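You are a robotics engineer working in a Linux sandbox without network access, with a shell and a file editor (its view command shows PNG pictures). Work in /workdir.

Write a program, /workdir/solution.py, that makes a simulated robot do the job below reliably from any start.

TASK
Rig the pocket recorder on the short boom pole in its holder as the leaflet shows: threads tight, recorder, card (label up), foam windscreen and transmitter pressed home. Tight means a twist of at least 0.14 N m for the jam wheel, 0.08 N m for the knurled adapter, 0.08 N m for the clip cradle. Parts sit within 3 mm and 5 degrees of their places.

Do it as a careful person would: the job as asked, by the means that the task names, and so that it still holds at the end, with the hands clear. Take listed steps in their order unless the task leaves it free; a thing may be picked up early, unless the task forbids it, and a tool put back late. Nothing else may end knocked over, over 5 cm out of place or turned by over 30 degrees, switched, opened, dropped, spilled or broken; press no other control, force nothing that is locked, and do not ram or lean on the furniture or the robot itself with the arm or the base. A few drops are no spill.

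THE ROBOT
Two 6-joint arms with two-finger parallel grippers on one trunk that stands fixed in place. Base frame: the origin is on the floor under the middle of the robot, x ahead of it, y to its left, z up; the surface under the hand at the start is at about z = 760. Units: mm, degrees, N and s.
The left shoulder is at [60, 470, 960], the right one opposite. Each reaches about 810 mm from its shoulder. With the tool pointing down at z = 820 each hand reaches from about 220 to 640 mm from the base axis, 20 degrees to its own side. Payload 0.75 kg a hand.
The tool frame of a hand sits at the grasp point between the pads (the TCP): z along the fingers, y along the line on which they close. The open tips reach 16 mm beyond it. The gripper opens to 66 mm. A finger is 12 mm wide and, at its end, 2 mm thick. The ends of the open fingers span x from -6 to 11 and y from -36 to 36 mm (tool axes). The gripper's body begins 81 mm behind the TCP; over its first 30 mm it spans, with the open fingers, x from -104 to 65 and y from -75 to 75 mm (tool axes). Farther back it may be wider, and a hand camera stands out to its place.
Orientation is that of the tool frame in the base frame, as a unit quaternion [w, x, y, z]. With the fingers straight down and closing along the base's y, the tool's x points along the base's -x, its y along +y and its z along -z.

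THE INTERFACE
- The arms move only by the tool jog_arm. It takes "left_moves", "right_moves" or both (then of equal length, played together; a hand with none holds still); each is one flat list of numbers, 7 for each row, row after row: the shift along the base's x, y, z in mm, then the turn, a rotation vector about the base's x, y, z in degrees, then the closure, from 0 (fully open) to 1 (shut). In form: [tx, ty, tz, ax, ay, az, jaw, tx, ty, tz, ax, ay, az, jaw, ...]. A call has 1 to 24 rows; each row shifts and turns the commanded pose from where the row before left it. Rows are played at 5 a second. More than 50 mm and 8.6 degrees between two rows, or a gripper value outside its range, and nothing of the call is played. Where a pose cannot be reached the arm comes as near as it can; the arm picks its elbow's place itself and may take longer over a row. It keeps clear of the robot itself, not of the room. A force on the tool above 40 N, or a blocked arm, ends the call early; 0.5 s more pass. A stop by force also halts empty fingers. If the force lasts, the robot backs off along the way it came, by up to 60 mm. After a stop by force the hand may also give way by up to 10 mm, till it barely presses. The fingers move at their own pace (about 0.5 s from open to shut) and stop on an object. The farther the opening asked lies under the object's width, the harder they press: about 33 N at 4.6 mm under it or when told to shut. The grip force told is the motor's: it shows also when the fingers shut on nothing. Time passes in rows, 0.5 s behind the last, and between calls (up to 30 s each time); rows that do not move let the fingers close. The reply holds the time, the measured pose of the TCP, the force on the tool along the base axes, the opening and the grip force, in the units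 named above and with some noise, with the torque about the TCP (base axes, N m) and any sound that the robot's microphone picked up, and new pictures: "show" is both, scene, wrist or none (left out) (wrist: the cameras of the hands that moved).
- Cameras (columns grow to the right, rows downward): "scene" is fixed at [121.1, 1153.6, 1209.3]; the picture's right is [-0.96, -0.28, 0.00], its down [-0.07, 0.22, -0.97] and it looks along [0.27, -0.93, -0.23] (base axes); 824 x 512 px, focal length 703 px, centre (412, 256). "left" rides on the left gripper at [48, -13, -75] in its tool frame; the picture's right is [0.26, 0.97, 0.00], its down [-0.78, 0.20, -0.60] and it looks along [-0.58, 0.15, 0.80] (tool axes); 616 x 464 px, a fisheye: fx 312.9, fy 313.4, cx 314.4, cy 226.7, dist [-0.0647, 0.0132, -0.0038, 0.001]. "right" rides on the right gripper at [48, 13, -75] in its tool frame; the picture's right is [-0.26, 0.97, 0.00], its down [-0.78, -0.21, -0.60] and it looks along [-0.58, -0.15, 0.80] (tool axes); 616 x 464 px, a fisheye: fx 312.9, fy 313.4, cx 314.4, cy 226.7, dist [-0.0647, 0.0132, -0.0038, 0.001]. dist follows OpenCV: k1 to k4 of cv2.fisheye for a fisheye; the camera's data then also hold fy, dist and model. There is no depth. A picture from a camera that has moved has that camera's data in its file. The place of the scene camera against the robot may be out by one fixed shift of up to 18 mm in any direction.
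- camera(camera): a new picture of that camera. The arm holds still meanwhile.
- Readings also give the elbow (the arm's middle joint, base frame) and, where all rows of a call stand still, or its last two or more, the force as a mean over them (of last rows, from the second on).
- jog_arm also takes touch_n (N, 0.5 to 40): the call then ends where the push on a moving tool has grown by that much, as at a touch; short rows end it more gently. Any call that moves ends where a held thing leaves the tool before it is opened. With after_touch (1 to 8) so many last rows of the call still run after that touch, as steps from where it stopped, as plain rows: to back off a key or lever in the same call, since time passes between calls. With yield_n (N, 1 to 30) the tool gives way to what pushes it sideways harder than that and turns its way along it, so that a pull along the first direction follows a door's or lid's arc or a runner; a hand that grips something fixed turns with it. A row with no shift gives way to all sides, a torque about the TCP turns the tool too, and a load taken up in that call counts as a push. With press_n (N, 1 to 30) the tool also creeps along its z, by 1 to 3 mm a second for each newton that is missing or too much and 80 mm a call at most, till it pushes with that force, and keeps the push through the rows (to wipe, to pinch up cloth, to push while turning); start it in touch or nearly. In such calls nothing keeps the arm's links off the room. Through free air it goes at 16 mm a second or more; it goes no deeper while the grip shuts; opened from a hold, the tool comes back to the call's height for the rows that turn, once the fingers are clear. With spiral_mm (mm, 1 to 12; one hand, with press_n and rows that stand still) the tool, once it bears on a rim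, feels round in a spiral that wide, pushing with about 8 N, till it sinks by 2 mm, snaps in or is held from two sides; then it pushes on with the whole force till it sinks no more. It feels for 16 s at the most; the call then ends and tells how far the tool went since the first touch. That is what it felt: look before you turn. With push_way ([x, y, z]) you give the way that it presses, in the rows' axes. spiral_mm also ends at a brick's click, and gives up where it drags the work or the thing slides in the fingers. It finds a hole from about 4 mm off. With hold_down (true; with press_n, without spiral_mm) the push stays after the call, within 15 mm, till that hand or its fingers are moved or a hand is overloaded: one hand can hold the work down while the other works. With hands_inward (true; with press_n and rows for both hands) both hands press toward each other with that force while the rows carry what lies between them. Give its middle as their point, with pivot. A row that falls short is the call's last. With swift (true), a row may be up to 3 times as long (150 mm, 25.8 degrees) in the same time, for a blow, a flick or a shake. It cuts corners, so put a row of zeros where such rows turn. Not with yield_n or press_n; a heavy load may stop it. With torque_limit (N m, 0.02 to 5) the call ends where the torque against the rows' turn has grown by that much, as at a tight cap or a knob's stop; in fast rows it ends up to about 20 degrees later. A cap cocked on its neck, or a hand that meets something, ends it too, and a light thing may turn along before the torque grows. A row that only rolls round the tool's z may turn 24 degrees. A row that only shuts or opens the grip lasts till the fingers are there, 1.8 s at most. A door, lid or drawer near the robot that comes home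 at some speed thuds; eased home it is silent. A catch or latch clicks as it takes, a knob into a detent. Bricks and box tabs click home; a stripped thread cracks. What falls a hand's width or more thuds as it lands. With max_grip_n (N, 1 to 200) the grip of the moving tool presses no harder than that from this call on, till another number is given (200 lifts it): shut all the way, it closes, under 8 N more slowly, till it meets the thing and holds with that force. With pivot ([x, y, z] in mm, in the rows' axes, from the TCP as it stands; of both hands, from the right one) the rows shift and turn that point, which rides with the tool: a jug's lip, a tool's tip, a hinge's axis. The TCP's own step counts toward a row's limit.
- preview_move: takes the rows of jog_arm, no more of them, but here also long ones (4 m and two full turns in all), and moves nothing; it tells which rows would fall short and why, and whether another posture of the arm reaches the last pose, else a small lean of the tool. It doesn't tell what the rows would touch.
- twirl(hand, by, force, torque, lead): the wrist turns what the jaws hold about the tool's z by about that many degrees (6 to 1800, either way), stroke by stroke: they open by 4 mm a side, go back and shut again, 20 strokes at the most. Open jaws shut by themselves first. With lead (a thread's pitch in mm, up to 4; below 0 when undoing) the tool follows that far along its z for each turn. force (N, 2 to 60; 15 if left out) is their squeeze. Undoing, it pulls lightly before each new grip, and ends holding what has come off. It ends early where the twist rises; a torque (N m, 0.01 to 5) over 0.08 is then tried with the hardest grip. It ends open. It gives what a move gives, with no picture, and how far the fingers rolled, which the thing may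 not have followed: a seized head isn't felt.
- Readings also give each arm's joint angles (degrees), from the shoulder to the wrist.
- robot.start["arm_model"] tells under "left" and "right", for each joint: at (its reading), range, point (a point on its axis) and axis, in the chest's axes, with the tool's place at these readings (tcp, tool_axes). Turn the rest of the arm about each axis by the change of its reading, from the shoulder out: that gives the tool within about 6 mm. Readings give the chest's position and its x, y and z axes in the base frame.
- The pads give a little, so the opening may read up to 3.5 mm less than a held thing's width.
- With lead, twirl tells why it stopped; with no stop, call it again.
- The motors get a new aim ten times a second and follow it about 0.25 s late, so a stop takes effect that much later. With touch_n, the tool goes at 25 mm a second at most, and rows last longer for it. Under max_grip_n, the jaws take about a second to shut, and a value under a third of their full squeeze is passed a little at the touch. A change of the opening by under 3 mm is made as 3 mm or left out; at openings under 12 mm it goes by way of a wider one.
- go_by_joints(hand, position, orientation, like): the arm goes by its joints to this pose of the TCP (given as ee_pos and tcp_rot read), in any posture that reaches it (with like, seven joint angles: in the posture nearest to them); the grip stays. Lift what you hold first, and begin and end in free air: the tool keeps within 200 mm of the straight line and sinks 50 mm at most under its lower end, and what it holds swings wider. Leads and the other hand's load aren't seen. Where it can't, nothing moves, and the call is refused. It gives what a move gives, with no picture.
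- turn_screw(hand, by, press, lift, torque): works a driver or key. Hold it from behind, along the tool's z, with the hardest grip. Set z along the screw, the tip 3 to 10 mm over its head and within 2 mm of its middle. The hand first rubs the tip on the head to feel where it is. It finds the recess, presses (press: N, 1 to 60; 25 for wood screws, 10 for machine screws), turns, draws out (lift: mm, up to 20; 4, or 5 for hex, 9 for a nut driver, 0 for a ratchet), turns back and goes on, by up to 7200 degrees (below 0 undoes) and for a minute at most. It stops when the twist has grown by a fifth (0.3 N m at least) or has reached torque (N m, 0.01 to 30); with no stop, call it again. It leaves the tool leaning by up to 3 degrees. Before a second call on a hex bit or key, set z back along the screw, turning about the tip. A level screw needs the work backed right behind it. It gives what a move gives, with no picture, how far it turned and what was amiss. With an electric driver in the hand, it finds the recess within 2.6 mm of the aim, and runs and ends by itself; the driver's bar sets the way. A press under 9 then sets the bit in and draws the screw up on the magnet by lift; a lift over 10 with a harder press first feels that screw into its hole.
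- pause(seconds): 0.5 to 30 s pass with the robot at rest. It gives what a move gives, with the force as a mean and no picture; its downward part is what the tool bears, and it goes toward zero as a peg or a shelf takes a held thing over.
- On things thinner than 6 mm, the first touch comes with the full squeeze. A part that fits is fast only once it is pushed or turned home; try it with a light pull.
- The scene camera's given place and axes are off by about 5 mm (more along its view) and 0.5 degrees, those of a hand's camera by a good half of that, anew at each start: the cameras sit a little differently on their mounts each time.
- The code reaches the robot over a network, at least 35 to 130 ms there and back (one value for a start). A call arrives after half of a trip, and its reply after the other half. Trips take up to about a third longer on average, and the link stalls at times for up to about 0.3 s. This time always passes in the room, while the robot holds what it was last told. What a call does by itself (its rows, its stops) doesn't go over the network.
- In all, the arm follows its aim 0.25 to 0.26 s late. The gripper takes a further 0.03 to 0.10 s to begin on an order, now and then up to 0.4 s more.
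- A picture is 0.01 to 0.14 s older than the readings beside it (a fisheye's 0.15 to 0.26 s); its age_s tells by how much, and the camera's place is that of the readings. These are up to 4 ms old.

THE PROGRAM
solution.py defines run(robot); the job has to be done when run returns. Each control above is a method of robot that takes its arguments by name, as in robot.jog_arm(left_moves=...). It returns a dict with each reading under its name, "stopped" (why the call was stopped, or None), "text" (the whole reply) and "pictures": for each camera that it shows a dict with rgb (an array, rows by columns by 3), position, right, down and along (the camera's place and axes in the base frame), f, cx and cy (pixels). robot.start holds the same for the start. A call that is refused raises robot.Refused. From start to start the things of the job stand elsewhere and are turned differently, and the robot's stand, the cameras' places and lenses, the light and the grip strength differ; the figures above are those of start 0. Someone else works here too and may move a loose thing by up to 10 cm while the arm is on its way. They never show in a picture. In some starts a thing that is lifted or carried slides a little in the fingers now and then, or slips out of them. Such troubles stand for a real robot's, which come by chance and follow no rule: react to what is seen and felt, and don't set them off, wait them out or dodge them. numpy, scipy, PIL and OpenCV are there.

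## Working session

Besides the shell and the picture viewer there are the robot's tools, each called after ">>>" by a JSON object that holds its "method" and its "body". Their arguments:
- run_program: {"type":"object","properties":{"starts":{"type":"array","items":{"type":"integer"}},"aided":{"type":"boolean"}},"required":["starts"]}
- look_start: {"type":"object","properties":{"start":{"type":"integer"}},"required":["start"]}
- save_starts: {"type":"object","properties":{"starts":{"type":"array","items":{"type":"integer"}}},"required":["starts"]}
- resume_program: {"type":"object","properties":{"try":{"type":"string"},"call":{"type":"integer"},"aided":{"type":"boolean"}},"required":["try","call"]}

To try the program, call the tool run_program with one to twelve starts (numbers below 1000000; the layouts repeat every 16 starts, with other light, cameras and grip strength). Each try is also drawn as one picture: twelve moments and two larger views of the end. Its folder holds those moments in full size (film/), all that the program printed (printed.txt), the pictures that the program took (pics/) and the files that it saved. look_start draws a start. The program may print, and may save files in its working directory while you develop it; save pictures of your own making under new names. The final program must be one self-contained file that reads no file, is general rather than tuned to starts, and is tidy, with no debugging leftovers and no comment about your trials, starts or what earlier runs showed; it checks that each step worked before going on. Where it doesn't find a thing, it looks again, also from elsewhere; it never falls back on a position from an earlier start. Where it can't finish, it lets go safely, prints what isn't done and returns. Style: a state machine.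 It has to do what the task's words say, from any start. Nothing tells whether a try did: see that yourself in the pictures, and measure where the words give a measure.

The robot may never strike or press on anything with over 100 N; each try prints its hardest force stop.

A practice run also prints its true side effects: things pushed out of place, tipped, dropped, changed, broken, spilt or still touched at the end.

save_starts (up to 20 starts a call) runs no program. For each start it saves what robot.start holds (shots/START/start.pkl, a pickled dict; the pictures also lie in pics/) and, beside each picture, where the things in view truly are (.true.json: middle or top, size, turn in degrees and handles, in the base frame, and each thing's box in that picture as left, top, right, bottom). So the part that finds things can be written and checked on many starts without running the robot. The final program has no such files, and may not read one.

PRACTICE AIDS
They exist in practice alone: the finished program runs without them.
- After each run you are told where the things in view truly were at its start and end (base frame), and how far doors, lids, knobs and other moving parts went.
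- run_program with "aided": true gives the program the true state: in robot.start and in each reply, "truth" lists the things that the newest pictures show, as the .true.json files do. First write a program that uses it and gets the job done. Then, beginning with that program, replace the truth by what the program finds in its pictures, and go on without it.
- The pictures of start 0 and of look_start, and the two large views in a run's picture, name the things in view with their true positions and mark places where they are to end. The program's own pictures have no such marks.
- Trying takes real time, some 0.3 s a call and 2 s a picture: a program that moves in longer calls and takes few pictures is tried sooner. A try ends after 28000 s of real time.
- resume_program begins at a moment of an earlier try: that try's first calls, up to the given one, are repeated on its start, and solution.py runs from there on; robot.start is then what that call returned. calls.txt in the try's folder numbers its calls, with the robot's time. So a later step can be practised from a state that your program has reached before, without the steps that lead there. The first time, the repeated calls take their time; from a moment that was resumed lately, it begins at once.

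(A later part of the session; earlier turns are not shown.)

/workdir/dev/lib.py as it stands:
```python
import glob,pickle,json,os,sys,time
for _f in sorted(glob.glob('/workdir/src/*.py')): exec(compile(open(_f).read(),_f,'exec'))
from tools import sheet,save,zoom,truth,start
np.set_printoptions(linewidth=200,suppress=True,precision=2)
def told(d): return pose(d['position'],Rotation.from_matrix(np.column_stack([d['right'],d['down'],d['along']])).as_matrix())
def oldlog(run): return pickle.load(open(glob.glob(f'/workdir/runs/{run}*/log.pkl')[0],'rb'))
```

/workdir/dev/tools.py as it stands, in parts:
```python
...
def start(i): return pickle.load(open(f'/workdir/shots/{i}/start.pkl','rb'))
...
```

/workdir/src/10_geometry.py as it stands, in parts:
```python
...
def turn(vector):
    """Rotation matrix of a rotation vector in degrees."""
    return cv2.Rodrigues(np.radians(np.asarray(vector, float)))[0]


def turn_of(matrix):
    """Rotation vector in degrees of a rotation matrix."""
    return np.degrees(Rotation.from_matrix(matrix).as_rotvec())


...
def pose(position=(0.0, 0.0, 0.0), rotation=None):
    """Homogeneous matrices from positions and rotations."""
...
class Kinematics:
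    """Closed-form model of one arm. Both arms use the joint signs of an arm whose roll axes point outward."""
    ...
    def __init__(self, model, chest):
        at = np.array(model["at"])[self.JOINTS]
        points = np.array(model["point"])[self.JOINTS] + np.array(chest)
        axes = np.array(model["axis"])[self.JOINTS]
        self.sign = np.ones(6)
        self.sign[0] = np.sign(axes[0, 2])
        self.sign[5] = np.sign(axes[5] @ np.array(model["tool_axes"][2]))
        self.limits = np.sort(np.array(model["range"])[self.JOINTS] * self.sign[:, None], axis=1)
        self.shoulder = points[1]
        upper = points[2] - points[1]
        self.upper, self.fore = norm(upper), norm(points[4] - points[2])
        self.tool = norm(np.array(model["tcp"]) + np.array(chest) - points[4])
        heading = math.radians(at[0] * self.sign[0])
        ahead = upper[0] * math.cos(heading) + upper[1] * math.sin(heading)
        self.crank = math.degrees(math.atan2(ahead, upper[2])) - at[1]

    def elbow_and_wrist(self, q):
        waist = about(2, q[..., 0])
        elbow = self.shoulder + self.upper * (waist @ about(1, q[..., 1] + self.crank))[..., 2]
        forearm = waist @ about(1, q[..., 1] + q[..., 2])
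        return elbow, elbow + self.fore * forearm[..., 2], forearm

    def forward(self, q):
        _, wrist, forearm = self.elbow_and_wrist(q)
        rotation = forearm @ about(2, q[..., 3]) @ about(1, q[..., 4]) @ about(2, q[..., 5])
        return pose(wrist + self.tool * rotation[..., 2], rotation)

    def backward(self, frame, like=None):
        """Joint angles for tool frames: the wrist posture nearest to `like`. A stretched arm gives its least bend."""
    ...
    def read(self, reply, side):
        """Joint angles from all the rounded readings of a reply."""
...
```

>>> {"method": "run_program", "body": {"starts": [10,26,3,8], "aided": true}}

```text
start 10: the program ran to its end; ended at 197 s after 141 calls; force stops 2, the hardest at 45 N; side effects: none; picture: runs/006_start10/film.png
truly, at the start (base frame, mm): jam wheel middle [312.0, -226.0, 776.0], turned -165.0 degrees; knurled adapter middle [267.0, -158.0, 780.0], turned 52.0 degrees; clip cradle middle [338.0, 187.0, 791.0], turned 3.0 degrees; pocket recorder middle [373.0, -333.0, 786.0], turned -9.0 degrees; recorder card middle [288.0, -430.0, 789.0], turned -90.0 degrees; foam windscreen middle [438.0, -450.0, 792.0], turned -90.0 degrees; plug-in transmitter middle [275.0, -310.0, 779.0], turned -90.0 degrees; short boom pole middle [438.0, 8.0, 821.0], turned -180.0 degrees; work board middle [363.0, -150.0, 773.0], turned -90.0 degrees; fur windscreen middle [565.0, -225.0, 812.0], turned 11.0 degrees; leaflet middle [625.0, 139.0, 893.0], turned -89.0 degrees; level rocker middle [639.0, -258.0, 837.0], turned to -0.0 degrees (shut 0.0, open 8.0)
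truly, at the end (base frame, mm): jam wheel middle [312.0, -226.0, 776.0], turned -165.0 degrees; knurled adapter middle [269.0, -157.0, 780.0], turned 44.0 degrees; clip cradle middle [338.0, 187.0, 791.0], turned 3.0 degrees; pocket recorder middle [373.0, -333.0, 786.0], turned -9.0 degrees; recorder card middle [288.0, -430.0, 789.0], turned -90.0 degrees; foam windscreen middle [438.0, -450.0, 792.0], turned -90.0 degrees; plug-in transmitter middle [275.0, -310.0, 779.0], turned -90.0 degrees; work board middle [363.0, -150.0, 773.0], turned -90.0 degrees; fur windscreen middle [565.0, -225.0, 812.0], turned 11.0 degrees; record key middle [661.0, -281.0, 821.0], slid to -0.0 (shut 0.0, open 1.0); play key middle [661.0, -281.0, 801.0], slid to -0.0 (shut 0.0, open 1.0); audio recorder middle [654.0, -258.0, 801.0], turned 11.0 degrees; stop key middle [660.0, -281.0, 781.0], slid to -0.0 (shut 0.0, open 1.0); card flap middle [666.0, -269.0, 836.0], turned to 0.9 degrees (shut 0.0, open 140.0); clapperboard middle [609.0, 525.0, 770.0], turned -82.0 degrees; recorder cradle middle [678.0, -252.0, 800.0], turned 11.0 degrees
truly, parts that move: level rocker turns from 0 (shut) to 8 (open) degrees: -0 at the start, -0 to -0 on the way, -0 at the end; card flap turns from 0 (shut) to 140 (open) degrees: 0.9 at the start, 0.9 to 0.9 on the way, 0.9 at the end; record key slides from 0 (shut) to 1 (open) mm: -0 at the start, -0 to -0 on the way, -0 at the end; play key slides from 0 (shut) to 1 (open) mm: -0 at the start, -0 to -0 on the way, -0 at the end; stop key slides from 0 (shut) to 1 (open) mm: -0 at the start, -0 to -0 on the way, -0 at the end; clapper stick turns from 0 (shut) to 45 (open) degrees: 0 at the start, 0 to 0 on the way, 0 at the end; lock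 wheel turns from 0 (shut) to 180 (open) degrees: 0 at the start, 0 to 0 on the way, 0 at the end; cable tie strap turns from 0 (shut) to 80 (open) degrees: -0 at the start, -0 to -0 on the way, -0 at the end
1.0, 4.2]
still 171.2 None [] [330.4, -429.8, 786.7] [3.3, 0.0, 3.2]
still 172.2 None [] [330.4, -429.8, 786.8] [3.1, -0.5, 3.2]
up30 173.4 None [] [322.5, -430.6, 811.3] [-0.1, 0.9, -3.9]
down20 174.4 None [] [330.0, -429.1, 799.5] [-0.4, 0.3, 2.1]
touch8 176.0 stopped in row 5 (right hand): the force on the tool changed by as much as was asked; the commanded pose now lies on the row's line, as far along as the tool got ["stopped in row 5 (right hand): the force on the tool changed by as much as was asked; the commanded pose now lies on the row's line, as far along as the tool got"] [330.3, -429.7, 786.8] [-0.5, 0.7, 0.4]
still 177.0 None [] [329.8, -429.7, 786.9] [-1.3, 0.0, -1.3]
up30 178.2 None [] [325.2, -430.1, 811.9] [-0.9, -0.4, -3.9]
down20 179.2 None [] [332.4, -429.3, 798.5] [0.9, 0.9, 2.7]
press10 182.8 None [] [333.0, -429.2, 786.6] [-1.3, -0.8, 14.1]
still 183.8 None [] [333.0, -429.2, 786.6] [-1.1, 0.6, 14.2]
still 184.8 None [] [333.0, -429.2, 786.6] [-1.1, 0.3, 13.1]
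up30 186.0 None [] [324.5, -430.3, 807.0] [0.1, -0.1, -3.9]
down20 187.0 None [] [330.8, -429.7, 794.5] [-1.1, -0.4, 1.9]
down4 188.0 None [] [331.9, -429.3, 790.2] [-0.1, -0.2, 1.7]
down4 189.0 None [] [331.8, -429.2, 787.0] [-1.9, -1.3, 5.1]
down4 190.0 None [] [332.0, -429.3, 786.7] [-6.0, -2.0, 24.3]
down4 191.0 None [] [332.2, -429.4, 786.6] [-7.2, -3.5, 37.9]
down4 192.0 stopped in row 2 (right hand): the force on the tool passed its limit at 45 N (the readings are from after the stop); the commanded pose is now the measured one ['stops so far: 1, the hardest at 45 N', 'stopped in row 2 (right hand): the force on the tool passed its limit at 45 N (the readings are from after the stop); the commanded pose is now the measured one'] [332.4, -427.7, 787.0] [-1.5, 0.4, 1.1]
down4 193.0 None ['stops so far: 1, the hardest at 45 N'] [332.4, -427.9, 786.7] [-5.8, -0.1, 15.7]
down4 194.0 None ['stops so far: 1, the hardest at 45 N'] [332.6, -428.0, 786.6] [-8.1, -1.0, 28.0]
down4 195.2 stopped in row 2 (right hand): the force on the tool passed its limit at 45 N (the readings are from after the stop); the commanded pose is now the measured one ['stops so far: 2, the hardest at 45 N', 'stopped in row 2 (right hand): the force on the tool passed its limit at 45 N (the readings are from after the stop); the commanded pose is now the measured one'] [332.3, -427.9, 786.8] [-1.2, 0.6, 5.9]
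up60 197.0 None ['stops so far: 2, the hardest at 45 N'] [328.3, -428.1, 841.7] [0.4, 0.8, -4.4]

start 26: the program ran to its end; ended at 188 s after 141 calls; force stops 2, the hardest at 46 N; side effects: none; picture: runs/006_start26/film.png
truly, at the start (base frame, mm): jam wheel middle [312.0, -226.0, 776.0], turned -165.0 degrees; knurled adapter middle [267.0, -158.0, 780.0], turned 52.0 degrees; clip cradle middle [338.0, 187.0, 791.0], turned 3.0 degrees; pocket recorder middle [373.0, -333.0, 786.0], turned -9.0 degrees; recorder card middle [288.0, -430.0, 789.0], turned -90.0 degrees; foam windscreen middle [438.0, -450.0, 792.0], turned -90.0 degrees; plug-in transmitter middle [275.0, -310.0, 779.0], turned -90.0 degrees; short boom pole middle [438.0, 7.0, 821.0], turned 180.0 degrees; work board middle [363.0, -150.0, 773.0], turned -90.0 degrees; fur windscreen middle [565.0, -225.0, 812.0], turned 11.0 degrees; leaflet middle [625.0, 139.0, 893.0], turned -89.0 degrees; rail clamp middle [570.0, -680.0, 798.0], slid to -0.0 (shut -35.0, open 135.0); level rocker middle [639.0, -258.0, 837.0], turned to -0.0 degrees (shut 0.0, open 8.0); record key middle [661.0, -281.0, 821.0], slid to -0.0 (shut 0.0, open 1.0); card flap middle [666.0, -269.0, 836.0], turned to 0.9 degrees (shut 0.0, open 140.0); play key middle [660.0, -281.0, 801.0], slid to -0.0 (shut 0.0, open 1.0)
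truly, at the end (base frame, mm): jam wheel middle [312.0, -226.0, 776.0], turned -165.0 degrees; knurled adapter middle [269.0, -157.0, 780.0], turned 44.0 degrees; clip cradle middle [338.0, 187.0, 791.0], turned 3.0 degrees; pocket recorder middle [373.0, -333.0, 786.0], turned -9.0 degrees; recorder card middle [288.0, -430.0, 789.0], turned -90.0 degrees; foam windscreen middle [438.0, -450.0, 792.0], turned -90.0 degrees; plug-in transmitter middle [275.0, -310.0, 779.0], turned -90.0 degrees; work board middle [363.0, -150.0, 773.0], turned -90.0 degrees; fur windscreen middle [565.0, -225.0, 812.0], turned 11.0 degrees; level rocker middle [639.0, -258.0, 837.0], turned to -0.0 degrees (shut 0.0, open 8.0); record key middle [661.0, -281.0, 821.0], slid to -0.0 (shut 0.0, open 1.0); audio recorder middle [654.0, -258.0, 801.0], turned 11.0 degrees; stop key middle [660.0, -281.0, 781.0], slid to -0.0 (shut 0.0, open 1.0); card flap middle [666.0, -269.0, 836.0], turned to 0.9 degrees (shut 0.0, open 140.0); clapperboard middle [609.0, 525.0, 770.0], turned -82.0 degrees; recorder cradle middle [678.0, -253.0, 800.0], turned 11.0 degrees
truly, parts that move: rail clamp slides from -35 (shut) to 135 (open) mm: -0 at the start, -0 to -0 on the way, -0 at the end; level rocker turns from 0 (shut) to 8 (open) degrees: -0 at the start, -0 to -0 on the way, -0 at the end; record key slides from 0 (shut) to 1 (open) mm: -0 at the start, -0 to -0 on the way, -0 at the end; card flap turns from 0 (shut) to 140 (open) degrees: 0.9 at the start, 0.9 to 0.9 on the way, 0.9 at the end; play key slides from 0 (shut) to 1 (open) mm: -0 at the start, -0 to -0 on the way, -0 at the end; stop key slides from 0 (shut) to 1 (open) mm: -0 at the start, -0 to -0 on the way, -0 at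 the end; clapper stick turns from 0 (shut) to 45 (open) degrees: 0 at the start, 0 to 0 on the way, 0 at the end; lock wheel turns from 0 (shut) to 180 (open) degrees: 0 at the start, 0 to 0 on the way, 0 at the end
.2, 3.8]
still 163.6 None [] [330.9, -428.4, 786.9] [-1.6, 0.6, 3.2]
still 164.6 None [] [330.9, -428.4, 786.9] [-2.6, -0.6, 2.2]
up30 165.7 None [] [325.3, -429.3, 811.9] [-0.8, -0.1, -4.0]
down20 166.6 None [] [333.0, -428.0, 799.5] [-0.2, 0.7, 1.3]
touch8 168.1 stopped in row 5 (right hand): the force on the tool changed by as much as was asked; the commanded pose now lies on the row's line, as far along as the tool got ["stopped in row 5 (right hand): the force on the tool changed by as much as was asked; the commanded pose now lies on the row's line, as far along as the tool got"] [334.2, -428.0, 787.0] [-0.8, -0.5, 0.1]
still 169.1 None [] [333.7, -428.1, 787.1] [-0.8, -0.3, -0.3]
up30 170.2 None [] [329.1, -428.8, 812.3] [-1.3, 0.1, -3.2]
down20 171.2 None [] [336.6, -427.5, 799.5] [1.1, 0.9, 2.1]
press10 174.7 None [] [336.4, -427.8, 786.9] [-0.5, -0.9, 13.1]
still 175.6 None [] [336.4, -427.8, 786.9] [-0.3, -0.2, 11.6]
still 176.6 None [] [336.4, -427.8, 786.9] [0.6, -0.7, 11.5]
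up30 177.7 None [] [328.5, -429.0, 808.8] [0.3, -0.3, -3.6]
down20 178.7 None [] [335.0, -427.9, 796.4] [1.1, 0.0, 2.7]
down4 179.6 None [] [335.9, -428.0, 791.7] [0.1, 0.5, 2.1]
down4 180.5 None [] [335.9, -428.0, 787.4] [0.9, 0.1, 1.0]
down4 181.5 None [] [336.1, -427.9, 786.6] [-4.5, -1.7, 20.7]
down4 182.4 None [] [336.2, -428.0, 786.5] [-7.7, -2.5, 32.3]
down4 183.4 stopped in row 2 (right hand): the force on the tool passed its limit at 46 N (the readings are from after the stop); the commanded pose is now the measured one ['stops so far: 1, the hardest at 46 N', 'stopped in row 2 (right hand): the force on the tool passed its limit at 46 N (the readings are from after the stop); the commanded pose is now the measured one'] [336.2, -426.4, 787.2] [-2.1, 0.0, 0.7]
down4 184.4 None ['stops so far: 1, the hardest at 46 N'] [336.5, -426.5, 786.6] [-4.1, 0.8, 15.1]
down4 185.3 None ['stops so far: 1, the hardest at 46 N'] [336.7, -426.6, 786.5] [-10.2, -1.8, 31.1]
down4 186.5 stopped in row 2 (right hand): the force on the tool passed its limit at 43 N (the readings are from after the stop); the commanded pose is now the measured one ['stops so far: 2, the hardest at 46 N', 'stopped in row 2 (right hand): the force on the tool passed its limit at 43 N (the readings are from after the stop); the commanded pose is now the measured one'] [336.4, -426.5, 786.8] [-1.1, -0.4, 4.1]
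up60 188.2 None ['stops so far: 2, the hardest at 46 N'] [332.2, -427.0, 842.1] [-0.2, 0.3, -3.6]

start 3: the program ran to its end; ended at 197 s after 141 calls; force stops 1, the hardest at 46 N; side effects: none; picture: runs/006_start3/film.png
truly, at the start (base frame, mm): jam wheel middle [368.0, -124.0, 776.0], turned 106.0 degrees; knurled adapter middle [397.0, -190.0, 780.0], turned 5.0 degrees; clip cradle middle [360.0, 206.0, 791.0], turned -140.0 degrees; pocket recorder middle [391.0, -541.0, 786.0], turned 76.0 degrees; recorder card middle [338.0, -430.0, 789.0], turned -90.0 degrees; foam windscreen middle [488.0, -450.0, 792.0], turned -90.0 degrees; plug-in transmitter middle [325.0, -310.0, 779.0], turned -90.0 degrees; short boom pole middle [488.0, 8.0, 821.0], turned -180.0 degrees; work board middle [413.0, -150.0, 773.0], turned -90.0 degrees; fur windscreen middle [657.0, -197.0, 812.0], turned 14.0 degrees
truly, at the end (base frame, mm): jam wheel middle [368.0, -124.0, 776.0], turned 107.0 degrees; knurled adapter middle [397.0, -190.0, 780.0], turned 5.0 degrees; clip cradle middle [360.0, 206.0, 791.0], turned -140.0 degrees; pocket recorder middle [391.0, -541.0, 786.0], turned 76.0 degrees; recorder card middle [338.0, -430.0, 789.0], turned -90.0 degrees; foam windscreen middle [488.0, -450.0, 792.0], turned -90.0 degrees; plug-in transmitter middle [325.0, -310.0, 779.0], turned -90.0 degrees; work board middle [413.0, -150.0, 773.0], turned -90.0 degrees; fur windscreen middle [657.0, -197.0, 812.0], turned 14.0 degrees
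truly, parts that move: card flap turns from 0 (shut) to 140 (open) degrees: 0.9 at the start, 0.9 to 0.9 on the way, 0.9 at the end; record key slides from 0 (shut) to 1 (open) mm: -0 at the start, -0 to -0 on the way, -0 at the end; play key slides from 0 (shut) to 1 (open) mm: -0 at the start, -0 to -0 on the way, -0 at the end; clapper stick turns from 0 (shut) to 45 (open) degrees: 0 at the start, 0 to 0 on the way, 0 at the end; big lock collar turns from 0 (shut) to 120 (open) degrees: 0 at the start, 0 to 0 on the way, 0 at the end; small lock collar turns from 0 (shut) to 120 (open) degrees: 0 at the start, 0 to 0 on the way, 0 at the end; cable tie strap turns from 0 (shut) to 80 (open) degrees: -0 at the start, -0 to -0 on the way, -0 at the end; stop key slides from 0 (shut) to 1 (open) mm: -0 at the start, -0 to -0 on the way, -0 at the end
topped in row 5 (right hand): the force on the tool changed by as much as was asked; the commanded pose now lies on the row's line, as far along as the tool got ["stopped in row 5 (right hand): the force on the tool changed by as much as was asked; the commanded pose now lies on the row's line, as far along as the tool got"] [327.1, -429.4, 807.0] [1.0, 0.9, -2.6]
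still 171.4 None [] [327.3, -429.4, 807.1] [0.7, 1.3, -3.9]
still 172.4 None [] [327.4, -429.4, 807.2] [1.5, 0.9, -3.3]
up30 173.6 None [] [326.3, -429.2, 835.7] [-0.2, 0.2, -3.6]
down20 174.6 None [] [332.5, -428.4, 823.8] [0.6, 0.8, 1.9]
touch8 176.2 stopped in row 5 (right hand): the force on the tool changed by as much as was asked; the commanded pose now lies on the row's line, as far along as the tool got ["stopped in row 5 (right hand): the force on the tool changed by as much as was asked; the commanded pose now lies on the row's line, as far along as the tool got"] [333.6, -428.3, 809.8] [-0.2, 0.5, 2.5]
still 177.2 None [] [333.6, -428.3, 809.9] [1.2, 0.4, 2.8]
up30 178.4 None [] [329.0, -428.9, 835.1] [-0.3, -0.4, -3.6]
down20 179.4 None [] [336.3, -428.2, 822.6] [0.9, -0.7, 2.8]
press10 183.0 None [] [337.5, -428.0, 819.9] [-2.9, -0.3, 12.8]
still 184.0 None [] [337.4, -428.0, 819.9] [-1.9, -0.3, 12.3]
still 185.0 None [] [337.4, -428.0, 819.9] [-1.6, -0.2, 11.6]
up30 186.2 None [] [330.6, -428.8, 840.7] [0.2, 0.2, -3.6]
down20 187.2 None [] [336.1, -428.1, 828.5] [1.0, -0.6, 2.7]
down4 188.2 None [] [336.4, -428.1, 823.3] [0.9, -0.9, 2.1]
down4 189.2 None [] [336.0, -428.1, 820.8] [0.7, -1.2, 4.8]
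down4 190.3 None [] [338.7, -428.2, 820.2] [-1.6, -2.5, 16.9]
down4 191.3 None [] [339.8, -428.1, 820.0] [-3.9, -2.6, 22.0]
down4 192.3 None [] [340.7, -427.8, 819.8] [-10.4, -3.9, 34.9]
down4 193.3 stopped in row 2 (right hand): the force on the tool passed its limit at 46 N (the readings are from after the stop); the commanded pose is now the measured one ['stops so far: 1, the hardest at 46 N', 'stopped in row 2 (right hand): the force on the tool passed its limit at 46 N (the readings are from after the stop); the commanded pose is now the measured one'] [342.6, -428.2, 820.8] [0.4, -1.4, 4.0]
down4 194.4 None ['stops so far: 1, the hardest at 46 N'] [343.8, -428.2, 820.6] [-2.7, -2.4, 15.9]
down4 195.4 None ['stops so far: 1, the hardest at 46 N'] [344.4, -428.6, 820.2] [-7.8, -2.6, 23.7]
up60 197.2 None ['stops so far: 1, the hardest at 46 N'] [337.5, -429.4, 866.0] [0.3, -0.5, -3.4]

start 8: the program ran to its end; ended at 191 s after 141 calls; force stops 2, the hardest at 46 N; side effects: none; picture: runs/006_start8/film.png
truly, at the start (base frame, mm): jam wheel middle [312.0, 169.0, 776.0], turned -129.0 degrees; knurled adapter middle [401.0, 97.0, 780.0], turned -113.0 degrees; clip cradle middle [356.0, 303.0, 791.0], turned -153.0 degrees; pocket recorder middle [449.0, -101.0, 786.0], turned -105.0 degrees; recorder card middle [338.0, -180.0, 789.0], turned -90.0 degrees; foam windscreen middle [488.0, -200.0, 792.0], turned -90.0 degrees; plug-in transmitter middle [325.0, -60.0, 779.0], turned -90.0 degrees; work board middle [413.0, 100.0, 773.0], turned -90.0 degrees; fur windscreen middle [652.0, 57.0, 812.0], turned 14.0 degrees; short boom pole middle [488.0, 257.0, 821.0], turned 180.0 degrees; audio recorder middle [743.0,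 30.0, 801.0], turned 14.0 degrees; record key middle [752.0, 7.0, 821.0], slid to -0.0 (shut 0.0, open 1.0); card flap middle [756.0, 20.0, 836.0], turned to 0.9 degrees (shut 0.0, open 140.0)
truly, at the end (base frame, mm): jam wheel middle [312.0, 169.0, 776.0], turned -129.0 degrees; knurled adapter middle [401.0, 97.0, 780.0], turned -113.0 degrees; clip cradle middle [356.0, 303.0, 791.0], turned -153.0 degrees; pocket recorder middle [449.0, -101.0, 786.0], turned -105.0 degrees; recorder card middle [338.0, -180.0, 789.0], turned -90.0 degrees; foam windscreen middle [488.0, -200.0, 792.0], turned -90.0 degrees; plug-in transmitter middle [325.0, -60.0, 779.0], turned -90.0 degrees; short boom pole middle [488.0, 257.0, 821.0], turned 180.0 degrees; rail clamp middle [620.0, -430.0, 798.0], slid to -0.0 (shut -35.0, open 135.0); red wing screw middle [620.0, -487.0, 796.0], turned to 0.0 degrees (shut 0.0, open 120.0); work board middle [413.0, 100.0, 773.0], turned -90.0 degrees; leaflet middle [690.0, 424.0, 893.0], turned -86.0 degrees; rail mount middle [690.0, -430.0, 792.0], turned -90.0 degrees
truly, parts that move: record key slides from 0 (shut) to 1 (open) mm: -0 at the start, -0 to -0 on the way, -0 at the end; card flap turns from 0 (shut) to 140 (open) degrees: 0.9 at the start, 0.9 to 0.9 on the way, 0.9 at the end; rail clamp slides from -35 (shut) to 135 (open) mm: -0 at the start, -0 to -0 on the way, -0 at the end; red wing screw turns from 0 (shut) to 120 (open) degrees: 0 at the start, 0 to 0 on the way, 0 at the end; cable tie strap turns from 0 (shut) to 80 (open) degrees: -0 at the start, -0 to -0 on the way, -0 at the end; small lock collar turns from 0 (shut) to 120 (open) degrees: 0 at the start, 0 to 0 on the way, 0 at the end; big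 lock collar turns from 0 (shut) to 120 (open) degrees: 0 at the start, 0 to 0 on the way, 0 at the end; lock wheel turns from 0 (shut) to 180 (open) degrees: 0 at the start, 0 to 0 on the way, 0 at the end
0.7, 0.5, 4.6]
still 166.4 None [] [329.3, -429.2, 775.3] [-0.2, 0.4, 3.1]
still 167.4 None [] [329.3, -429.2, 775.3] [-0.8, -0.1, 2.3]
up30 168.5 None [] [324.8, -430.2, 800.2] [-0.5, -0.1, -3.2]
down20 169.5 None [] [331.6, -429.5, 787.7] [1.3, 0.7, 2.9]
touch8 171.0 stopped in row 5 (right hand): the force on the tool changed by as much as was asked; the commanded pose now lies on the row's line, as far along as the tool got ["stopped in row 5 (right hand): the force on the tool changed by as much as was asked; the commanded pose now lies on the row's line, as far along as the tool got"] [332.1, -429.4, 775.3] [2.4, 0.5, 0.9]
still 172.0 None [] [331.6, -429.1, 775.3] [0.3, 0.6, -1.2]
up30 173.1 None [] [324.9, -429.7, 801.1] [-0.9, 0.0, -4.0]
down20 174.1 None [] [331.4, -429.2, 787.2] [0.3, 1.3, 2.4]
press10 177.6 None [] [332.9, -429.1, 775.2] [-1.8, 0.0, 13.2]
still 178.6 None [] [332.9, -429.1, 775.2] [-2.1, 0.2, 11.5]
still 179.6 None [] [332.9, -429.1, 775.2] [-1.1, 0.3, 11.8]
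up30 180.7 None [] [325.5, -429.9, 796.6] [-1.0, 0.4, -3.4]
down20 181.7 None [] [331.3, -429.5, 782.4] [-0.8, 0.7, 2.8]
down4 182.6 None [] [331.9, -429.4, 779.1] [0.7, 1.2, 1.4]
down4 183.6 None [] [332.6, -429.2, 775.5] [0.1, -0.1, 3.8]
down4 184.5 None [] [332.8, -429.3, 775.2] [-3.2, -1.3, 20.7]
down4 185.5 None [] [332.9, -429.4, 775.1] [-7.3, -1.8, 34.3]
down4 186.5 stopped in row 2 (right hand): the force on the tool passed its limit at 46 N (the readings are from after the stop); the commanded pose is now the measured one ['stops so far: 1, the hardest at 46 N', 'stopped in row 2 (right hand): the force on the tool passed its limit at 46 N (the readings are from after the stop); the commanded pose is now the measured one'] [332.9, -427.4, 775.4] [-0.2, 1.2, 2.8]
down4 187.5 None ['stops so far: 1, the hardest at 46 N'] [333.0, -427.5, 775.2] [-6.0, -0.1, 15.5]
down4 188.5 None ['stops so far: 1, the hardest at 46 N'] [333.2, -427.5, 775.0] [-6.8, 0.4, 27.4]
down4 189.6 stopped in row 2 (right hand): the force on the tool passed its limit at 43 N (the readings are from after the stop); the commanded pose is now the measured one ['stops so far: 2, the hardest at 46 N', 'stopped in row 2 (right hand): the force on the tool passed its limit at 43 N (the readings are from after the stop); the commanded pose is now the measured one'] [333.0, -427.5, 775.3] [-1.2, 0.4, 5.0]
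up60 191.3 None ['stops so far: 2, the hardest at 46 N'] [329.7, -428.0, 829.2] [-0.8, -0.6, -4.2]
```

```bash
ls /workdir/runs
```

```text
002_start0
003_start10
004_start10
005_start10
006_start10
006_start26
006_start3
006_start8
```

```bash
cd /workdir/dev; cat > t3.py <<'E'
from lib import *
for st in (10,26,3,8):
  L=oldlog(f'006_start{st}'); s=start(10)
  for side in ('right','left'):
    K=Kinematics(s['arm_model'][side],s['chest position'])
    E=[e for e in L if e[0]==side][1:57]
    aim=np.array([e[1] for e in E]); q=np.array([e[2] for e in E]); d=np.array([e[3] for e in E]); still=np.array([e[4] for e in E])
    for i in range(len(d)):
        if not d[i].any(): d[i]=d[i-1]
    kind=np.arange(len(E))%4
    off=aim-q
    line=f'{st} {side[0]} '
    for j in range(6):
        m=(kind>0)&(np.abs(d[:,j])>2)
        A=np.c_[np.ones(m.sum()),np.sign(d[m,j])]; c=np.linalg.lstsq(A,off[m,j],rcond=None)[0]
        line+=f'| {c[0]:5.2f} {c[1]:4.2f} ({(off[m,j]-A@c).std():.2f}) '
    print(line,' settle',np.abs(q[kind==1]-q[kind==0]).mean(0))
    if st==10 and side=='right':
        for i in range(16): print(kind[i],q[i].round(0),d[i].round(1),off[i])
E
python t3.py
```

```text
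10 r |  0.08 0.21 (0.43) | -0.30 0.65 (0.47) | -0.58 0.66 (0.45) | -0.33 -0.00 (0.63) |  0.04 0.23 (0.49) |  0.31 0.27 (0.73)   settle [0.02 0.11 0.17 0.2  0.12 0.11]
0 [ 43.  25.  84. -28.  80.  47.] [ 19.6  26.7 -17.  -28.6  -1.3  54. ] [ 0.03  0.69 -1.82 -0.2   0.81  0.45]
1 [ 43.  25.  84. -29.  80.  47.] [ 19.6  26.7 -17.  -28.6  -1.3  54. ] [ 0.01  0.59 -1.72  0.1   0.81  0.3 ]
2 [ 41.  27.  81. -31.  78.  50.] [-2.5  2.5 -2.5 -2.5 -2.5  2.5] [-0.1   0.36 -1.63 -0.11  0.54  0.4 ]
3 [ 38.  30.  79. -29.  80.  52.] [-2.5  2.5 -2.5  2.5  2.5  2.5] [-0.11  0.44 -1.77  0.29  0.89  0.21]
0 [ 28. -11. 132. -12.  35.  11.] [ -9.8 -41.5  55.1  15.9 -46.9 -40.2] [ 0.23 -0.46  0.69 -0.89 -0.86  1.13]
1 [ 28. -11. 132. -12.  35.  11.] [ -9.8 -41.5  55.1  15.9 -46.9 -40.2] [ 0.25 -0.09  0.32 -0.93 -0.72  1.1 ]
2 [ 29. -13. 131. -13.  31.  12.] [ 2.5 -2.5 -2.5 -2.5 -2.5  2.5] [ 1.54 -0.71 -0.84 -2.1   0.13  2.91]
3 [ 27. -16. 133. -12.  33.  15.] [-2.5 -2.5  2.5  2.5  2.5  2.5] [ 1.03 -0.57 -0.06 -1.19  0.81  2.11]
0 [  7.   4. 114.  42.  45. -19.] [-20.9  20.9 -20.2  54.5  11.6 -35.7] [ 0.11  0.92 -1.8  -0.12  0.35  0.48]
1 [  7.   4. 114.  42.  45. -19.] [-20.9  20.9 -20.2  54.5  11.6 -35.7] [ 0.15  0.81 -1.75 -0.61  0.35  0.55]
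2 [ 10.   3. 115.  44.  43. -17.] [ 2.5 -2.5  2.5  2.5 -2.5  2.5] [ 0.45 -0.57 -0.42 -0.15 -0.05  0.92]
3 [ 12.   4. 114.  47.  45. -14.] [ 2.5  2.5 -2.5  2.5  2.5  2.5] [ 0.27  0.55 -1.36  0.17  0.38  0.25]
0 [ 65.   8. 104. -28.  69. -15.] [ 52.5   3.1  -9.  -76.2  23.5  -0.7] [ 0.41  0.01 -0.4  -1.36 -0.11  0.87]
1 [ 65.   8. 104. -28.  69. -15.] [ 52.5   3.1  -9.  -76.2  23.5  -0.7] [ 0.41 -0.03 -0.35 -1.2  -0.16  0.86]
2 [ 67.   6. 105. -26.  71. -17.] [ 2.5 -2.5  2.5  2.5  2.5 -2.5] [ 0.77 -1.01  0.22 -0.82  0.44  0.96]
3 [ 70.   8. 108. -28.  69. -20.] [ 2.5  2.5  2.5 -2.5 -2.5 -2.5] [ 0.48  0.25  0.24 -1.28 -0.14  0.78]
10 l |  1.65 0.68 (9.69) |  2.42 0.72 (2.53) |  1.08 0.63 (0.88) | -4.30 9.66 (36.78) | -1.97 0.23 (3.02) |  0.63 0.69 (13.27)   settle [0.06 0.06 0.11 0.05 0.11 0.12]
26 r | -0.10 0.21 (0.27) | -0.20 0.62 (0.43) | -0.59 0.62 (0.39) |  0.13 0.08 (0.57) |  0.01 0.22 (0.57) | -0.17 0.15 (0.52)   settle [0.02 0.11 0.16 0.17 0.11 0.11]
26 l |  1.71 0.66 (9.59) |  2.69 0.70 (2.52) |  1.30 0.71 (0.89) | -4.37 9.62 (36.63) | -2.58 0.24 (2.95) |  0.76 0.69 (13.34)   settle [0.09 0.09 0.17 0.12 0.23 0.22]
3 r |  0.04 0.29 (0.31) | -0.12 0.66 (0.45) | -0.44 0.63 (0.41) | -0.32 -0.05 (0.68) | -0.09 0.24 (0.50) |  0.25 0.20 (0.69)   settle [0.02 0.06 0.12 0.17 0.1  0.12]
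3 l |  1.60 0.63 (9.62) |  2.67 0.68 (2.46) |  0.72 0.69 (0.83) | -4.32 9.64 (36.75) | -1.91 0.30 (2.78) |  0.61 0.61 (13.13)   settle [0.08 0.07 0.13 0.05 0.11 0.15]
8 r |  0.26 0.27 (0.40) |  0.26 0.50 (0.68) |  0.22 0.67 (0.73) | -1.10 -0.15 (1.11) | -0.93 0.24 (0.86) |  1.06 0.28 (1.19)   settle [0.04 0.12 0.19 0.21 0.13 0.13]
8 l |  1.68 0.72 (9.48) |  2.09 0.66 (2.35) |  0.14 0.67 (0.66) | -4.25 9.70 (37.09) | -0.78 0.25 (2.61) |  1.08 0.57 (12.60)   settle [0.05 0.09 0.16 0.05 0.16 0.13]
```

```bash
cd /workdir/dev; cat > t3.py <<'E'
from lib import *
L=oldlog(f'006_start10'); s=start(10)
for side in ('left','right'):
    K=Kinematics(s['arm_model'][side],s['chest position'])
    E=[e for e in L if e[0]==side][:57]
    for e in E[:1]+E[2::4]:
        a,b=K.forward(e[1]),K.forward(e[2])
        print(e[1].round(0),e[2].round(0),a[:3,3]-b[:3,3],turn_of(a[:3,:3]@b[:3,:3].T))
print(s['arm_model']['left'])
E
python t3.py; head -20 ../runs/006_start10/printed.txt | cut -c1-300; head -5 ../runs/006_start10/calls.txt | cut -c1-300
```

```text
[-24.  -1.  99.   0.  82.   6.] [-24.  -0.  97.   0.  84.   7.] [-2.3   1.79 -3.05] [-0.46 -1.01  0.42]
[ -8.   7. 106. -10.  73.  35.] [-13.   6. 104.  -0.  77.  33.] [  4.53  -5.12 -13.78] [-9.3   1.06  5.84]
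[ -6.  -8. 128. -39.  53.  65.] [-24. -14. 125.   3.  60.  52.] [ 30.14 -18.16 -17.08] [-33.8    8.75  25.37]
[ -6.  10. 107. -45.  49.  -9.] [-24.   3. 107.  10.  52. -25.] [ 36.36 -10.49 -11.75] [-44.65  11.84  24.01]
[ -57.  -20.  145.   64.   30. -130.] [ -38.  -27.  144.  -20.   26. -100.] [26.86  1.8  -9.77] [ 43.25 -38.25 -33.14]
[-12.  -9. 121. -21.  69. -15.] [-22. -14. 120.  -1.  73. -21.] [ 14.88 -14.92 -14.92] [-17.52   6.02  12.3 ]
[-61.  24.  78.  23.  81.  -6.] [-51.  22.  77.  -2.  84.  -1.] [ 12.98 -10.37 -10.09] [ 13.34 -20.69  -9.29]
[-19.  -5. 124.  23.  24.  28.] [-14.  -4. 122.  -6.  27.  43.] [0.73 6.76 0.5 ] [15.37 -6.52 -6.94]
[-42.  -9. 123.  13.  59.  -9.] [-35. -10. 122.  -0.  60.  -2.] [ 4.05  1.12 -6.01] [ 8.79 -6.97 -5.  ]
[-28.  15. 107. -52.  20.  15.] [-36.  12. 107.  22.  19. -10.] [  6.05 -11.86  -3.73] [-40.57  26.67  26.07]
[-12.  -9. 124. -19.  39.  49.] [-19. -10. 122.   4.  42.  42.] [ 3.93 -6.15 -5.49] [-17.71   3.4    9.99]
[-19.  14.  89.   5.  68. -50.] [-17.  14.  89.  -0.  68. -48.] [ 2.57 -0.27 -5.07] [ 4.45 -1.3  -1.4 ]
[-22.   1. 112.   0.  59.  57.] [-21.   2. 110.   0.  63.  58.] [-1.82 -2.2  -4.45] [-0.6  -2.31  0.18]
[-39.   4. 108.  -7.  63. -73.] [-42.   3. 109.   0.  64. -74.] [ 1.42 -8.12 -1.4 ] [-5.25  3.5   3.34]
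[-15. -29. 141.   2.  37.  28.] [-15. -29. 139.   0.  40.  31.] [-0.25  0.57 -7.27] [-0.76 -1.07  1.83]
[24. -1. 99.  0. 82. -6.] [24. -1. 99.  1. 83. -6.] [ 2.29 -0.89  2.33] [-0.12 -0.98  0.07]
[ 43.  25.  82. -29.  81.  48.] [ 43.  25.  84. -29.  80.  47.] [3.52 3.58 3.68] [ 0.35 -0.45 -0.65]
[ 28. -11. 132. -13.  34.  12.] [ 28. -11. 132. -12.  35.  11.] [ 0.59  0.47 -0.03] [ 0.07 -0.65 -0.13]
[  8.   5. 112.  42.  45. -18.] [  7.   4. 114.  42.  45. -19.] [7.1  1.48 3.39] [-0.17 -0.44  0.2 ]
[ 65.   8. 103. -29.  69. -14.] [ 65.   8. 104. -28.  69. -15.] [2.   3.06 3.64] [ 0.37 -1.34  0.15]
[ 58.   3. 113. -16.  49. -27.] [ 58.   4. 113. -15.  48. -28.] [ 2.4  -0.35  7.41] [ 0.55 -1.21 -0.47]
[ 56.   2. 116. -25.  56.  73.] [ 56.   2. 116. -25.  56.  73.] [ 2.59 -1.52  3.14] [ 0.76 -0.2  -0.64]
[ 45.  -3. 128. -51.  48. 114.] [ 46.  -2. 128. -51.  49. 114.] [ 2.78 -3.1   2.1 ] [ 1.01 -0.37 -0.52]
[35. 40. 54. 15. 87. 27.] [36. 40. 56. 15. 86. 28.] [5.19 0.02 6.34] [ 0.4  -0.44  0.17]
[ 18.  13. 100.  20.  66. -79.] [ 18.  14. 100.  20.  67. -79.] [ 2.28 -0.91  8.4 ] [ 0.02 -2.03  0.07]
[ 26.   2. 115. -31.  57.  60.] [ 26.   2. 115. -30.  57.  60.] [1.66 0.74 5.39] [ 0.18 -0.76 -0.25]
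[35. 24. 77.  9. 80. -8.] [35. 24. 79. 10. 79. -8.] [1.84 3.52 4.75] [ 0.12 -0.63  0.71]
[ 67.  15. 105. -62.  57. 142.] [ 67.  16. 105. -63.  58. 142.] [-1.13  0.4  10.41] [ 1.57 -0.23  0.11]
[ 48.  33.  60. -20.  89.   2.] [ 48.  34.  61. -19.  89.   2.] [ 2.5  -1.33  5.3 ] [ 0.21 -0.72 -0.17]
[ 25.  -4. 117.   1.  67.  22.] [ 26.  -4. 118.   1.  67.  22.] [ 1.52 -1.09  2.19] [ 0.3   0.   -0.75]
{'at': [64.99, 42.81, 0.0, 37.31, 0.06, 101.34, 64.56], 'range': [[-175.0, 175.0], [-104.0, 70.0], [0.0, 0.0], [2.0, 178.0], [-175.0, 175.0], [-105.0, 126.0], [-175.0, 175.0]], 'point': [[60.0, 470.0, -48.1], [60.0, 470.0, 0.0], [60.0, 470.0, 0.0], [164.6, 245.7, 179.6], [247.9, 67.1, 213.9], [289.6, -22.2, 231.1], [288.4, -19.8, 126.4]], 'axis': [[0.0, 0.0, -1.0], [0.9063, 0.4227, 0.0], [0.0, 0.0, 0.0], [0.9063, 0.4227, 0.0], [-0.4165, 0.8928, -0.1716], [0.9063, 0.4226, -0.0011], [0.0117, -0.0226, 0.9997]], 'slides': [False, False, False, False, False, False, False], 'tcp': [287.3, -17.7, 31.4], 'tool_axes': [[-0.9999, 0.0068, 0.0111], [0.0071, 0.9997, 0.0226], [-0.0109, 0.0226, -0.9997]]}
down 166.7 None [] [328.5, -429.7, 822.5] [-0.4, 0.4, 1.8]
still 167.7 None [] [328.4, -429.8, 821.6] [1.7, 1.3, 2.0]
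touch 170.2 stopped in row 10 (right hand): the force on the tool changed by as much as was asked; the commanded pose now lies on the row's line, as far along as the tool got ["stopped in row 10 (right hand): the force on the tool changed by as much as was asked; the commanded pose now lies on the r
still 171.2 None [] [330.4, -429.8, 786.7] [3.3, 0.0, 3.2]
still 172.2 None [] [330.4, -429.8, 786.8] [3.1, -0.5, 3.2]
up30 173.4 None [] [322.5, -430.6, 811.3] [-0.1, 0.9, -3.9]
down20 174.4 None [] [330.0, -429.1, 799.5] [-0.4, 0.3, 2.1]
touch8 176.0 stopped in row 5 (right hand): the force on the tool changed by as much as was asked; the commanded pose now lies on the row's line, as far along as the tool got ["stopped in row 5 (right hand): the force on the tool changed by as much as was asked; the commanded pose now lies on the ro
still 177.0 None [] [329.8, -429.7, 786.9] [-1.3, 0.0, -1.3]
up30 178.2 None [] [325.2, -430.1, 811.9] [-0.9, -0.4, -3.9]
down20 179.2 None [] [332.4, -429.3, 798.5] [0.9, 0.9, 2.7]
press10 182.8 None [] [333.0, -429.2, 786.6] [-1.3, -0.8, 14.1]
still 183.8 None [] [333.0, -429.2, 786.6] [-1.1, 0.6, 14.2]
still 184.8 None [] [333.0, -429.2, 786.6] [-1.1, 0.3, 13.1]
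up30 186.0 None [] [324.5, -430.3, 807.0] [0.1, -0.1, -3.9]
down20 187.0 None [] [330.8, -429.7, 794.5] [-1.1, -0.4, 1.9]
down4 188.0 None [] [331.9, -429.3, 790.2] [-0.1, -0.2, 1.7]
down4 189.0 None [] [331.8, -429.2, 787.0] [-1.9, -1.3, 5.1]
down4 190.0 None [] [332.0, -429.3, 786.7] [-6.0, -2.0, 24.3]
down4 191.0 None [] [332.2, -429.4, 786.6] [-7.2, -3.5, 37.9]
1 2.6 s jog_arm
2 4.1 s jog_arm
3 5.3 s jog_arm
4 6.5 s jog_arm
5 7.5 s jog_arm
```

```bash
cd /workdir; python - <<'E'
s=open('src/10_geometry.py').read()
s=s.replace("""        self.sign[5] =""","""        self.sign[3] = np.sign(axes[3] @ (points[4] - points[2]))
        self.sign[5] =""")
open('src/10_geometry.py','w').write(s)
E
cd dev; cat > t3.py <<'E'
from lib import *
from scipy.optimize import least_squares
for st in (10,26,3,8):
  L=oldlog(f'006_start{st}'); s=start(10)
  for side in ('right',):
    K=Kinematics(s['arm_model'][side],s['chest position'])
    E=[e for e in L if e[0]==side][1:57]
    aim=np.array([e[1] for e in E]); q=np.array([e[2] for e in E]); d=np.array([e[3] for e in E])
    for i in range(len(d)):
        if not d[i].any(): d[i]=d[i-1]
    kind=np.arange(len(E))%4; m=(kind>0)
    aim,q,d=aim[m],q[m],d[m]; F=K.forward(aim); ok=np.abs(d)>2
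    el,wr,fa=K.elbow_and_wrist(q); Fq=K.forward(q)
    h=np.stack([np.cos(np.radians(q[:,0])),np.sin(np.radians(q[:,0])),0*q[:,0]],1)
    g1=((el-K.shoulder)*h).sum(1)/300; g2=((wr-el)*h).sum(1)/300; g3=(Fq[:,:3,2]*h).sum(1)
    def res(x,full=False):
        G=pose(F[:,:3,3]+x[:3],F[:,:3,:3]@turn(x[3:6])); off=K.backward(G,q)-q
        mod=np.sign(d)*x[6:12]
        mod[:,1]+=x[12]*g1+x[13]*g2; mod[:,2]+=x[14]*g2; mod[:,4]+=x[15]*g3
        r=(off-mod)*ok
        return r if full else r.ravel()
    x=least_squares(res,np.zeros(16)).x
    print(st,side,x[:6],'w',x[6:12],'g',x[12:],'rms',res(x,True).std(0))
    f=np.array([e[5] for e in E])[m]; mo=np.array([e[6] for e in E])[m]
    # joint torques
    T=[]
    for qq,ff,mm in zip(q,f,mo):
        F0=K.forward(qq); J=np.stack([np.r_[(K.forward(qq+.01*e)[:3,3]-F0[:3,3])/1000,np.radians(turn_of(K.forward(qq+.01*e)[:3,:3]@F0[:3,:3].T))]/np.radians(.01) for e in np.eye(6)],1)
        T.append(J.T@np.r_[ff,mm])
    T=np.array(T); c=(T*np.sign(d)*ok).sum(0)/ok.sum(0); print('   torque friction',np.round(c,3).tolist(),'rms',np.round(((T-c*np.sign(d))*ok).std(0),3).tolist())
E
python t3.py
```

```text
10 right [-0.77 -0.33  4.98 -0.51 -0.75 -0.02] w [0.22 0.7  0.51 0.26 0.11 0.39] g [-1.16 -0.77 -0.38  0.07] rms [0.29 0.23 0.36 0.22 0.32 0.3 ]
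   torque friction [-0.149, -0.198, -1.625, -0.02, 0.369, -0.054] rms [0.444, 0.704, 0.557, 0.244, 1.008, 0.037]
26 right [ 0.54  0.56  4.43 -0.01 -0.92  0.09] w [0.21 0.61 0.54 0.26 0.06 0.28] g [-0.85 -0.43 -0.71 -0.47] rms [0.15 0.22 0.24 0.2  0.23 0.18]
   torque friction [-0.137, -0.179, -1.681, -0.009, 0.393, -0.054] rms [0.531, 0.646, 0.534, 0.251, 1.038, 0.029]
3 right [-0.04  0.4   6.27 -0.51 -0.9   0.06] w [0.29 0.69 0.5  0.23 0.11 0.3 ] g [-0.9  -0.63 -0.56  0.1 ] rms [0.15 0.23 0.22 0.21 0.19 0.26]
   torque friction [-0.191, -0.165, -1.395, -0.018, 0.353, -0.062] rms [0.462, 0.567, 0.62, 0.212, 0.934, 0.03]
8 right [-0.31  1.08 11.35 -1.35 -0.71 -0.  ] w [0.27 0.61 0.54 0.18 0.14 0.26] g [-0.96 -0.53 -0.57 -0.16] rms [0.18 0.2  0.22 0.19 0.2  0.24]
   torque friction [-0.135, -0.104, -1.683, -0.011, 0.347, -0.065] rms [0.481, 0.662, 0.603, 0.255, 1.047, 0.037]
```

```bash
cd /workdir; head -42 runs/005_start10/printed.txt | cut -c1-260
```

```text
[ 32.89  15.28 101.2    0.    63.58   2.84]
joint 0
[ 0.2  0.4  0.6  0.8  1.   1.2  1.4  1.6  1.4  1.2  1.   0.8  0.6  0.4  0.2  0.  -0.2 -0.4 -0.6 -0.8 -1.  -1.2 -1.4 -1.6 -1.4 -1.2 -1.  -0.8 -0.6 -0.4 -0.2  0. ]
[-0.1  -0.08  0.13  0.35  0.71  0.97  0.93  1.2   1.2   1.2   1.18  1.11  0.8   0.66  0.42  0.15 -0.   -0.28 -0.53 -0.67 -0.73 -1.04 -1.17 -1.27 -1.39 -1.35 -1.34 -1.16 -0.93 -0.74 -0.6  -0.38]
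 others range [2.59 0.43 0.68 0.5  1.07 0.55]
joint 1
[ 0.2  0.4  0.6  0.8  1.   1.2  1.4  1.6  1.4  1.2  1.   0.8  0.6  0.4  0.2  0.  -0.2 -0.4 -0.6 -0.8 -1.  -1.2 -1.4 -1.6 -1.4 -1.2 -1.  -0.8 -0.6 -0.4 -0.2  0. ]
[-0.01 -0.02 -0.    0.45  0.6   0.61  1.23  1.34  1.35  1.36  1.36  1.38  1.36  1.31  1.29  0.89  0.66  0.37  0.32 -0.   -0.06 -0.09 -0.38 -0.39 -0.45 -0.47 -0.49 -0.55 -0.51 -0.54 -0.48 -0.32]
 others range [0.16 1.93 0.26 0.57 0.69 0.62]
joint 2
[ 0.2  0.4  0.6  0.8  1.   1.2  1.4  1.6  1.4  1.2  1.   0.8  0.6  0.4  0.2  0.  -0.2 -0.4 -0.6 -0.8 -1.  -1.2 -1.4 -1.6 -1.4 -1.2 -1.  -0.8 -0.6 -0.4 -0.2  0. ]
[ 0.56  0.67  0.78  1.07  1.4   1.42  1.4   2.01  1.96  2.    1.97  2.01  1.63  1.62  1.11  0.98  1.03  0.92  0.91  0.42  0.36  0.23 -0.41 -0.66 -0.72 -0.68 -0.67 -0.41 -0.43 -0.14  0.09  0.15]
 others range [0.11 0.35 2.73 0.45 0.79 0.34]
joint 3
[ 0.4  0.8  1.2  1.6  2.   2.4  2.8  3.2  2.8  2.4  2.   1.6  1.2  0.8  0.4  0.  -0.4 -0.8 -1.2 -1.6 -2.  -2.4 -2.8 -3.2 -2.8 -2.4 -2.  -1.6 -1.2 -0.8 -0.4  0. ]
[ 0.65  1.05  1.46  1.87  2.27  2.68  2.96  3.37  3.37  2.76  2.76  2.15  2.03  1.54  0.73  0.77  0.15 -0.17 -0.21 -0.99 -1.51 -1.51 -1.95 -2.69 -2.81 -2.08 -1.59 -0.98 -0.98 -0.45 -0.37 -0.01]
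 others range [0.12 0.12 0.26 6.18 0.63 0.36]
joint 4
[ 0.4  0.8  1.2  1.6  2.   2.4  2.8  3.2  2.8  2.4  2.   1.6  1.2  0.8  0.4  0.  -0.4 -0.8 -1.2 -1.6 -2.  -2.4 -2.8 -3.2 -2.8 -2.4 -2.  -1.6 -1.2 -0.8 -0.4  0. ]
[ 0.09  0.35  1.02  1.04  1.64  1.94  2.4   3.2   2.59  2.3   1.74  1.75  1.17  0.86  0.1  -0.45 -0.58 -0.9  -1.27 -1.87 -2.3  -2.32 -2.76 -3.24 -3.37 -2.57 -2.55 -2.16 -1.59 -0.94 -0.95 -0.4 ]
 others range [0.09 0.16 0.18 0.41 6.57 0.27]
joint 5
[ 0.4  0.8  1.2  1.6  2.   2.4  2.8  3.2  2.8  2.4  2.   1.6  1.2  0.8  0.4  0.  -0.4 -0.8 -1.2 -1.6 -2.  -2.4 -2.8 -3.2 -2.8 -2.4 -2.  -1.6 -1.2 -0.8 -0.4  0. ]
[-0.34 -0.2   0.06  0.74  0.96  1.65  1.78  2.43  2.35  2.2   2.08  1.39  1.39  0.99  0.24  0.18 -0.34 -0.8  -1.05 -1.58 -2.05 -2.3  -2.63 -3.03 -3.28 -2.91 -2.57 -2.41 -2.01 -1.94 -1.33 -0.75]
 others range [0.13 0.13 0.3  0.48 0.61 5.72]
pause [-2.09 -0.6  -2.5 ] [-0.5 -0.2  0.3] [-0.02 -0.03  0.06]
pause [-2.09 -0.7  -2.6 ] [-1.3 -0.7 -0.1] [-0.03 -0.02  0.07]
pause [-2.09 -0.7  -2.6 ] [-0.3 -0.3  0.3] [-0.01 -0.02  0.07]
pause [-2.09 -0.7  -2.6 ] [ 0.1 -0.7  0.2] [-0.05 -0.01  0.07]
0 66.1 0.0
0.2 52.8 0.1
0.4 39.9 0.0
0.6 25.9 0.0
0.8 12.9 0.1
0.9 5.9 0.0
1 0.0 22.9
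0 66.1 0.0
0.2 52.8 0.1
0.4 39.9 0.2
0.6 25.9 0.2
0.8 12.9 0.0
0.9 5.9 0.0
```

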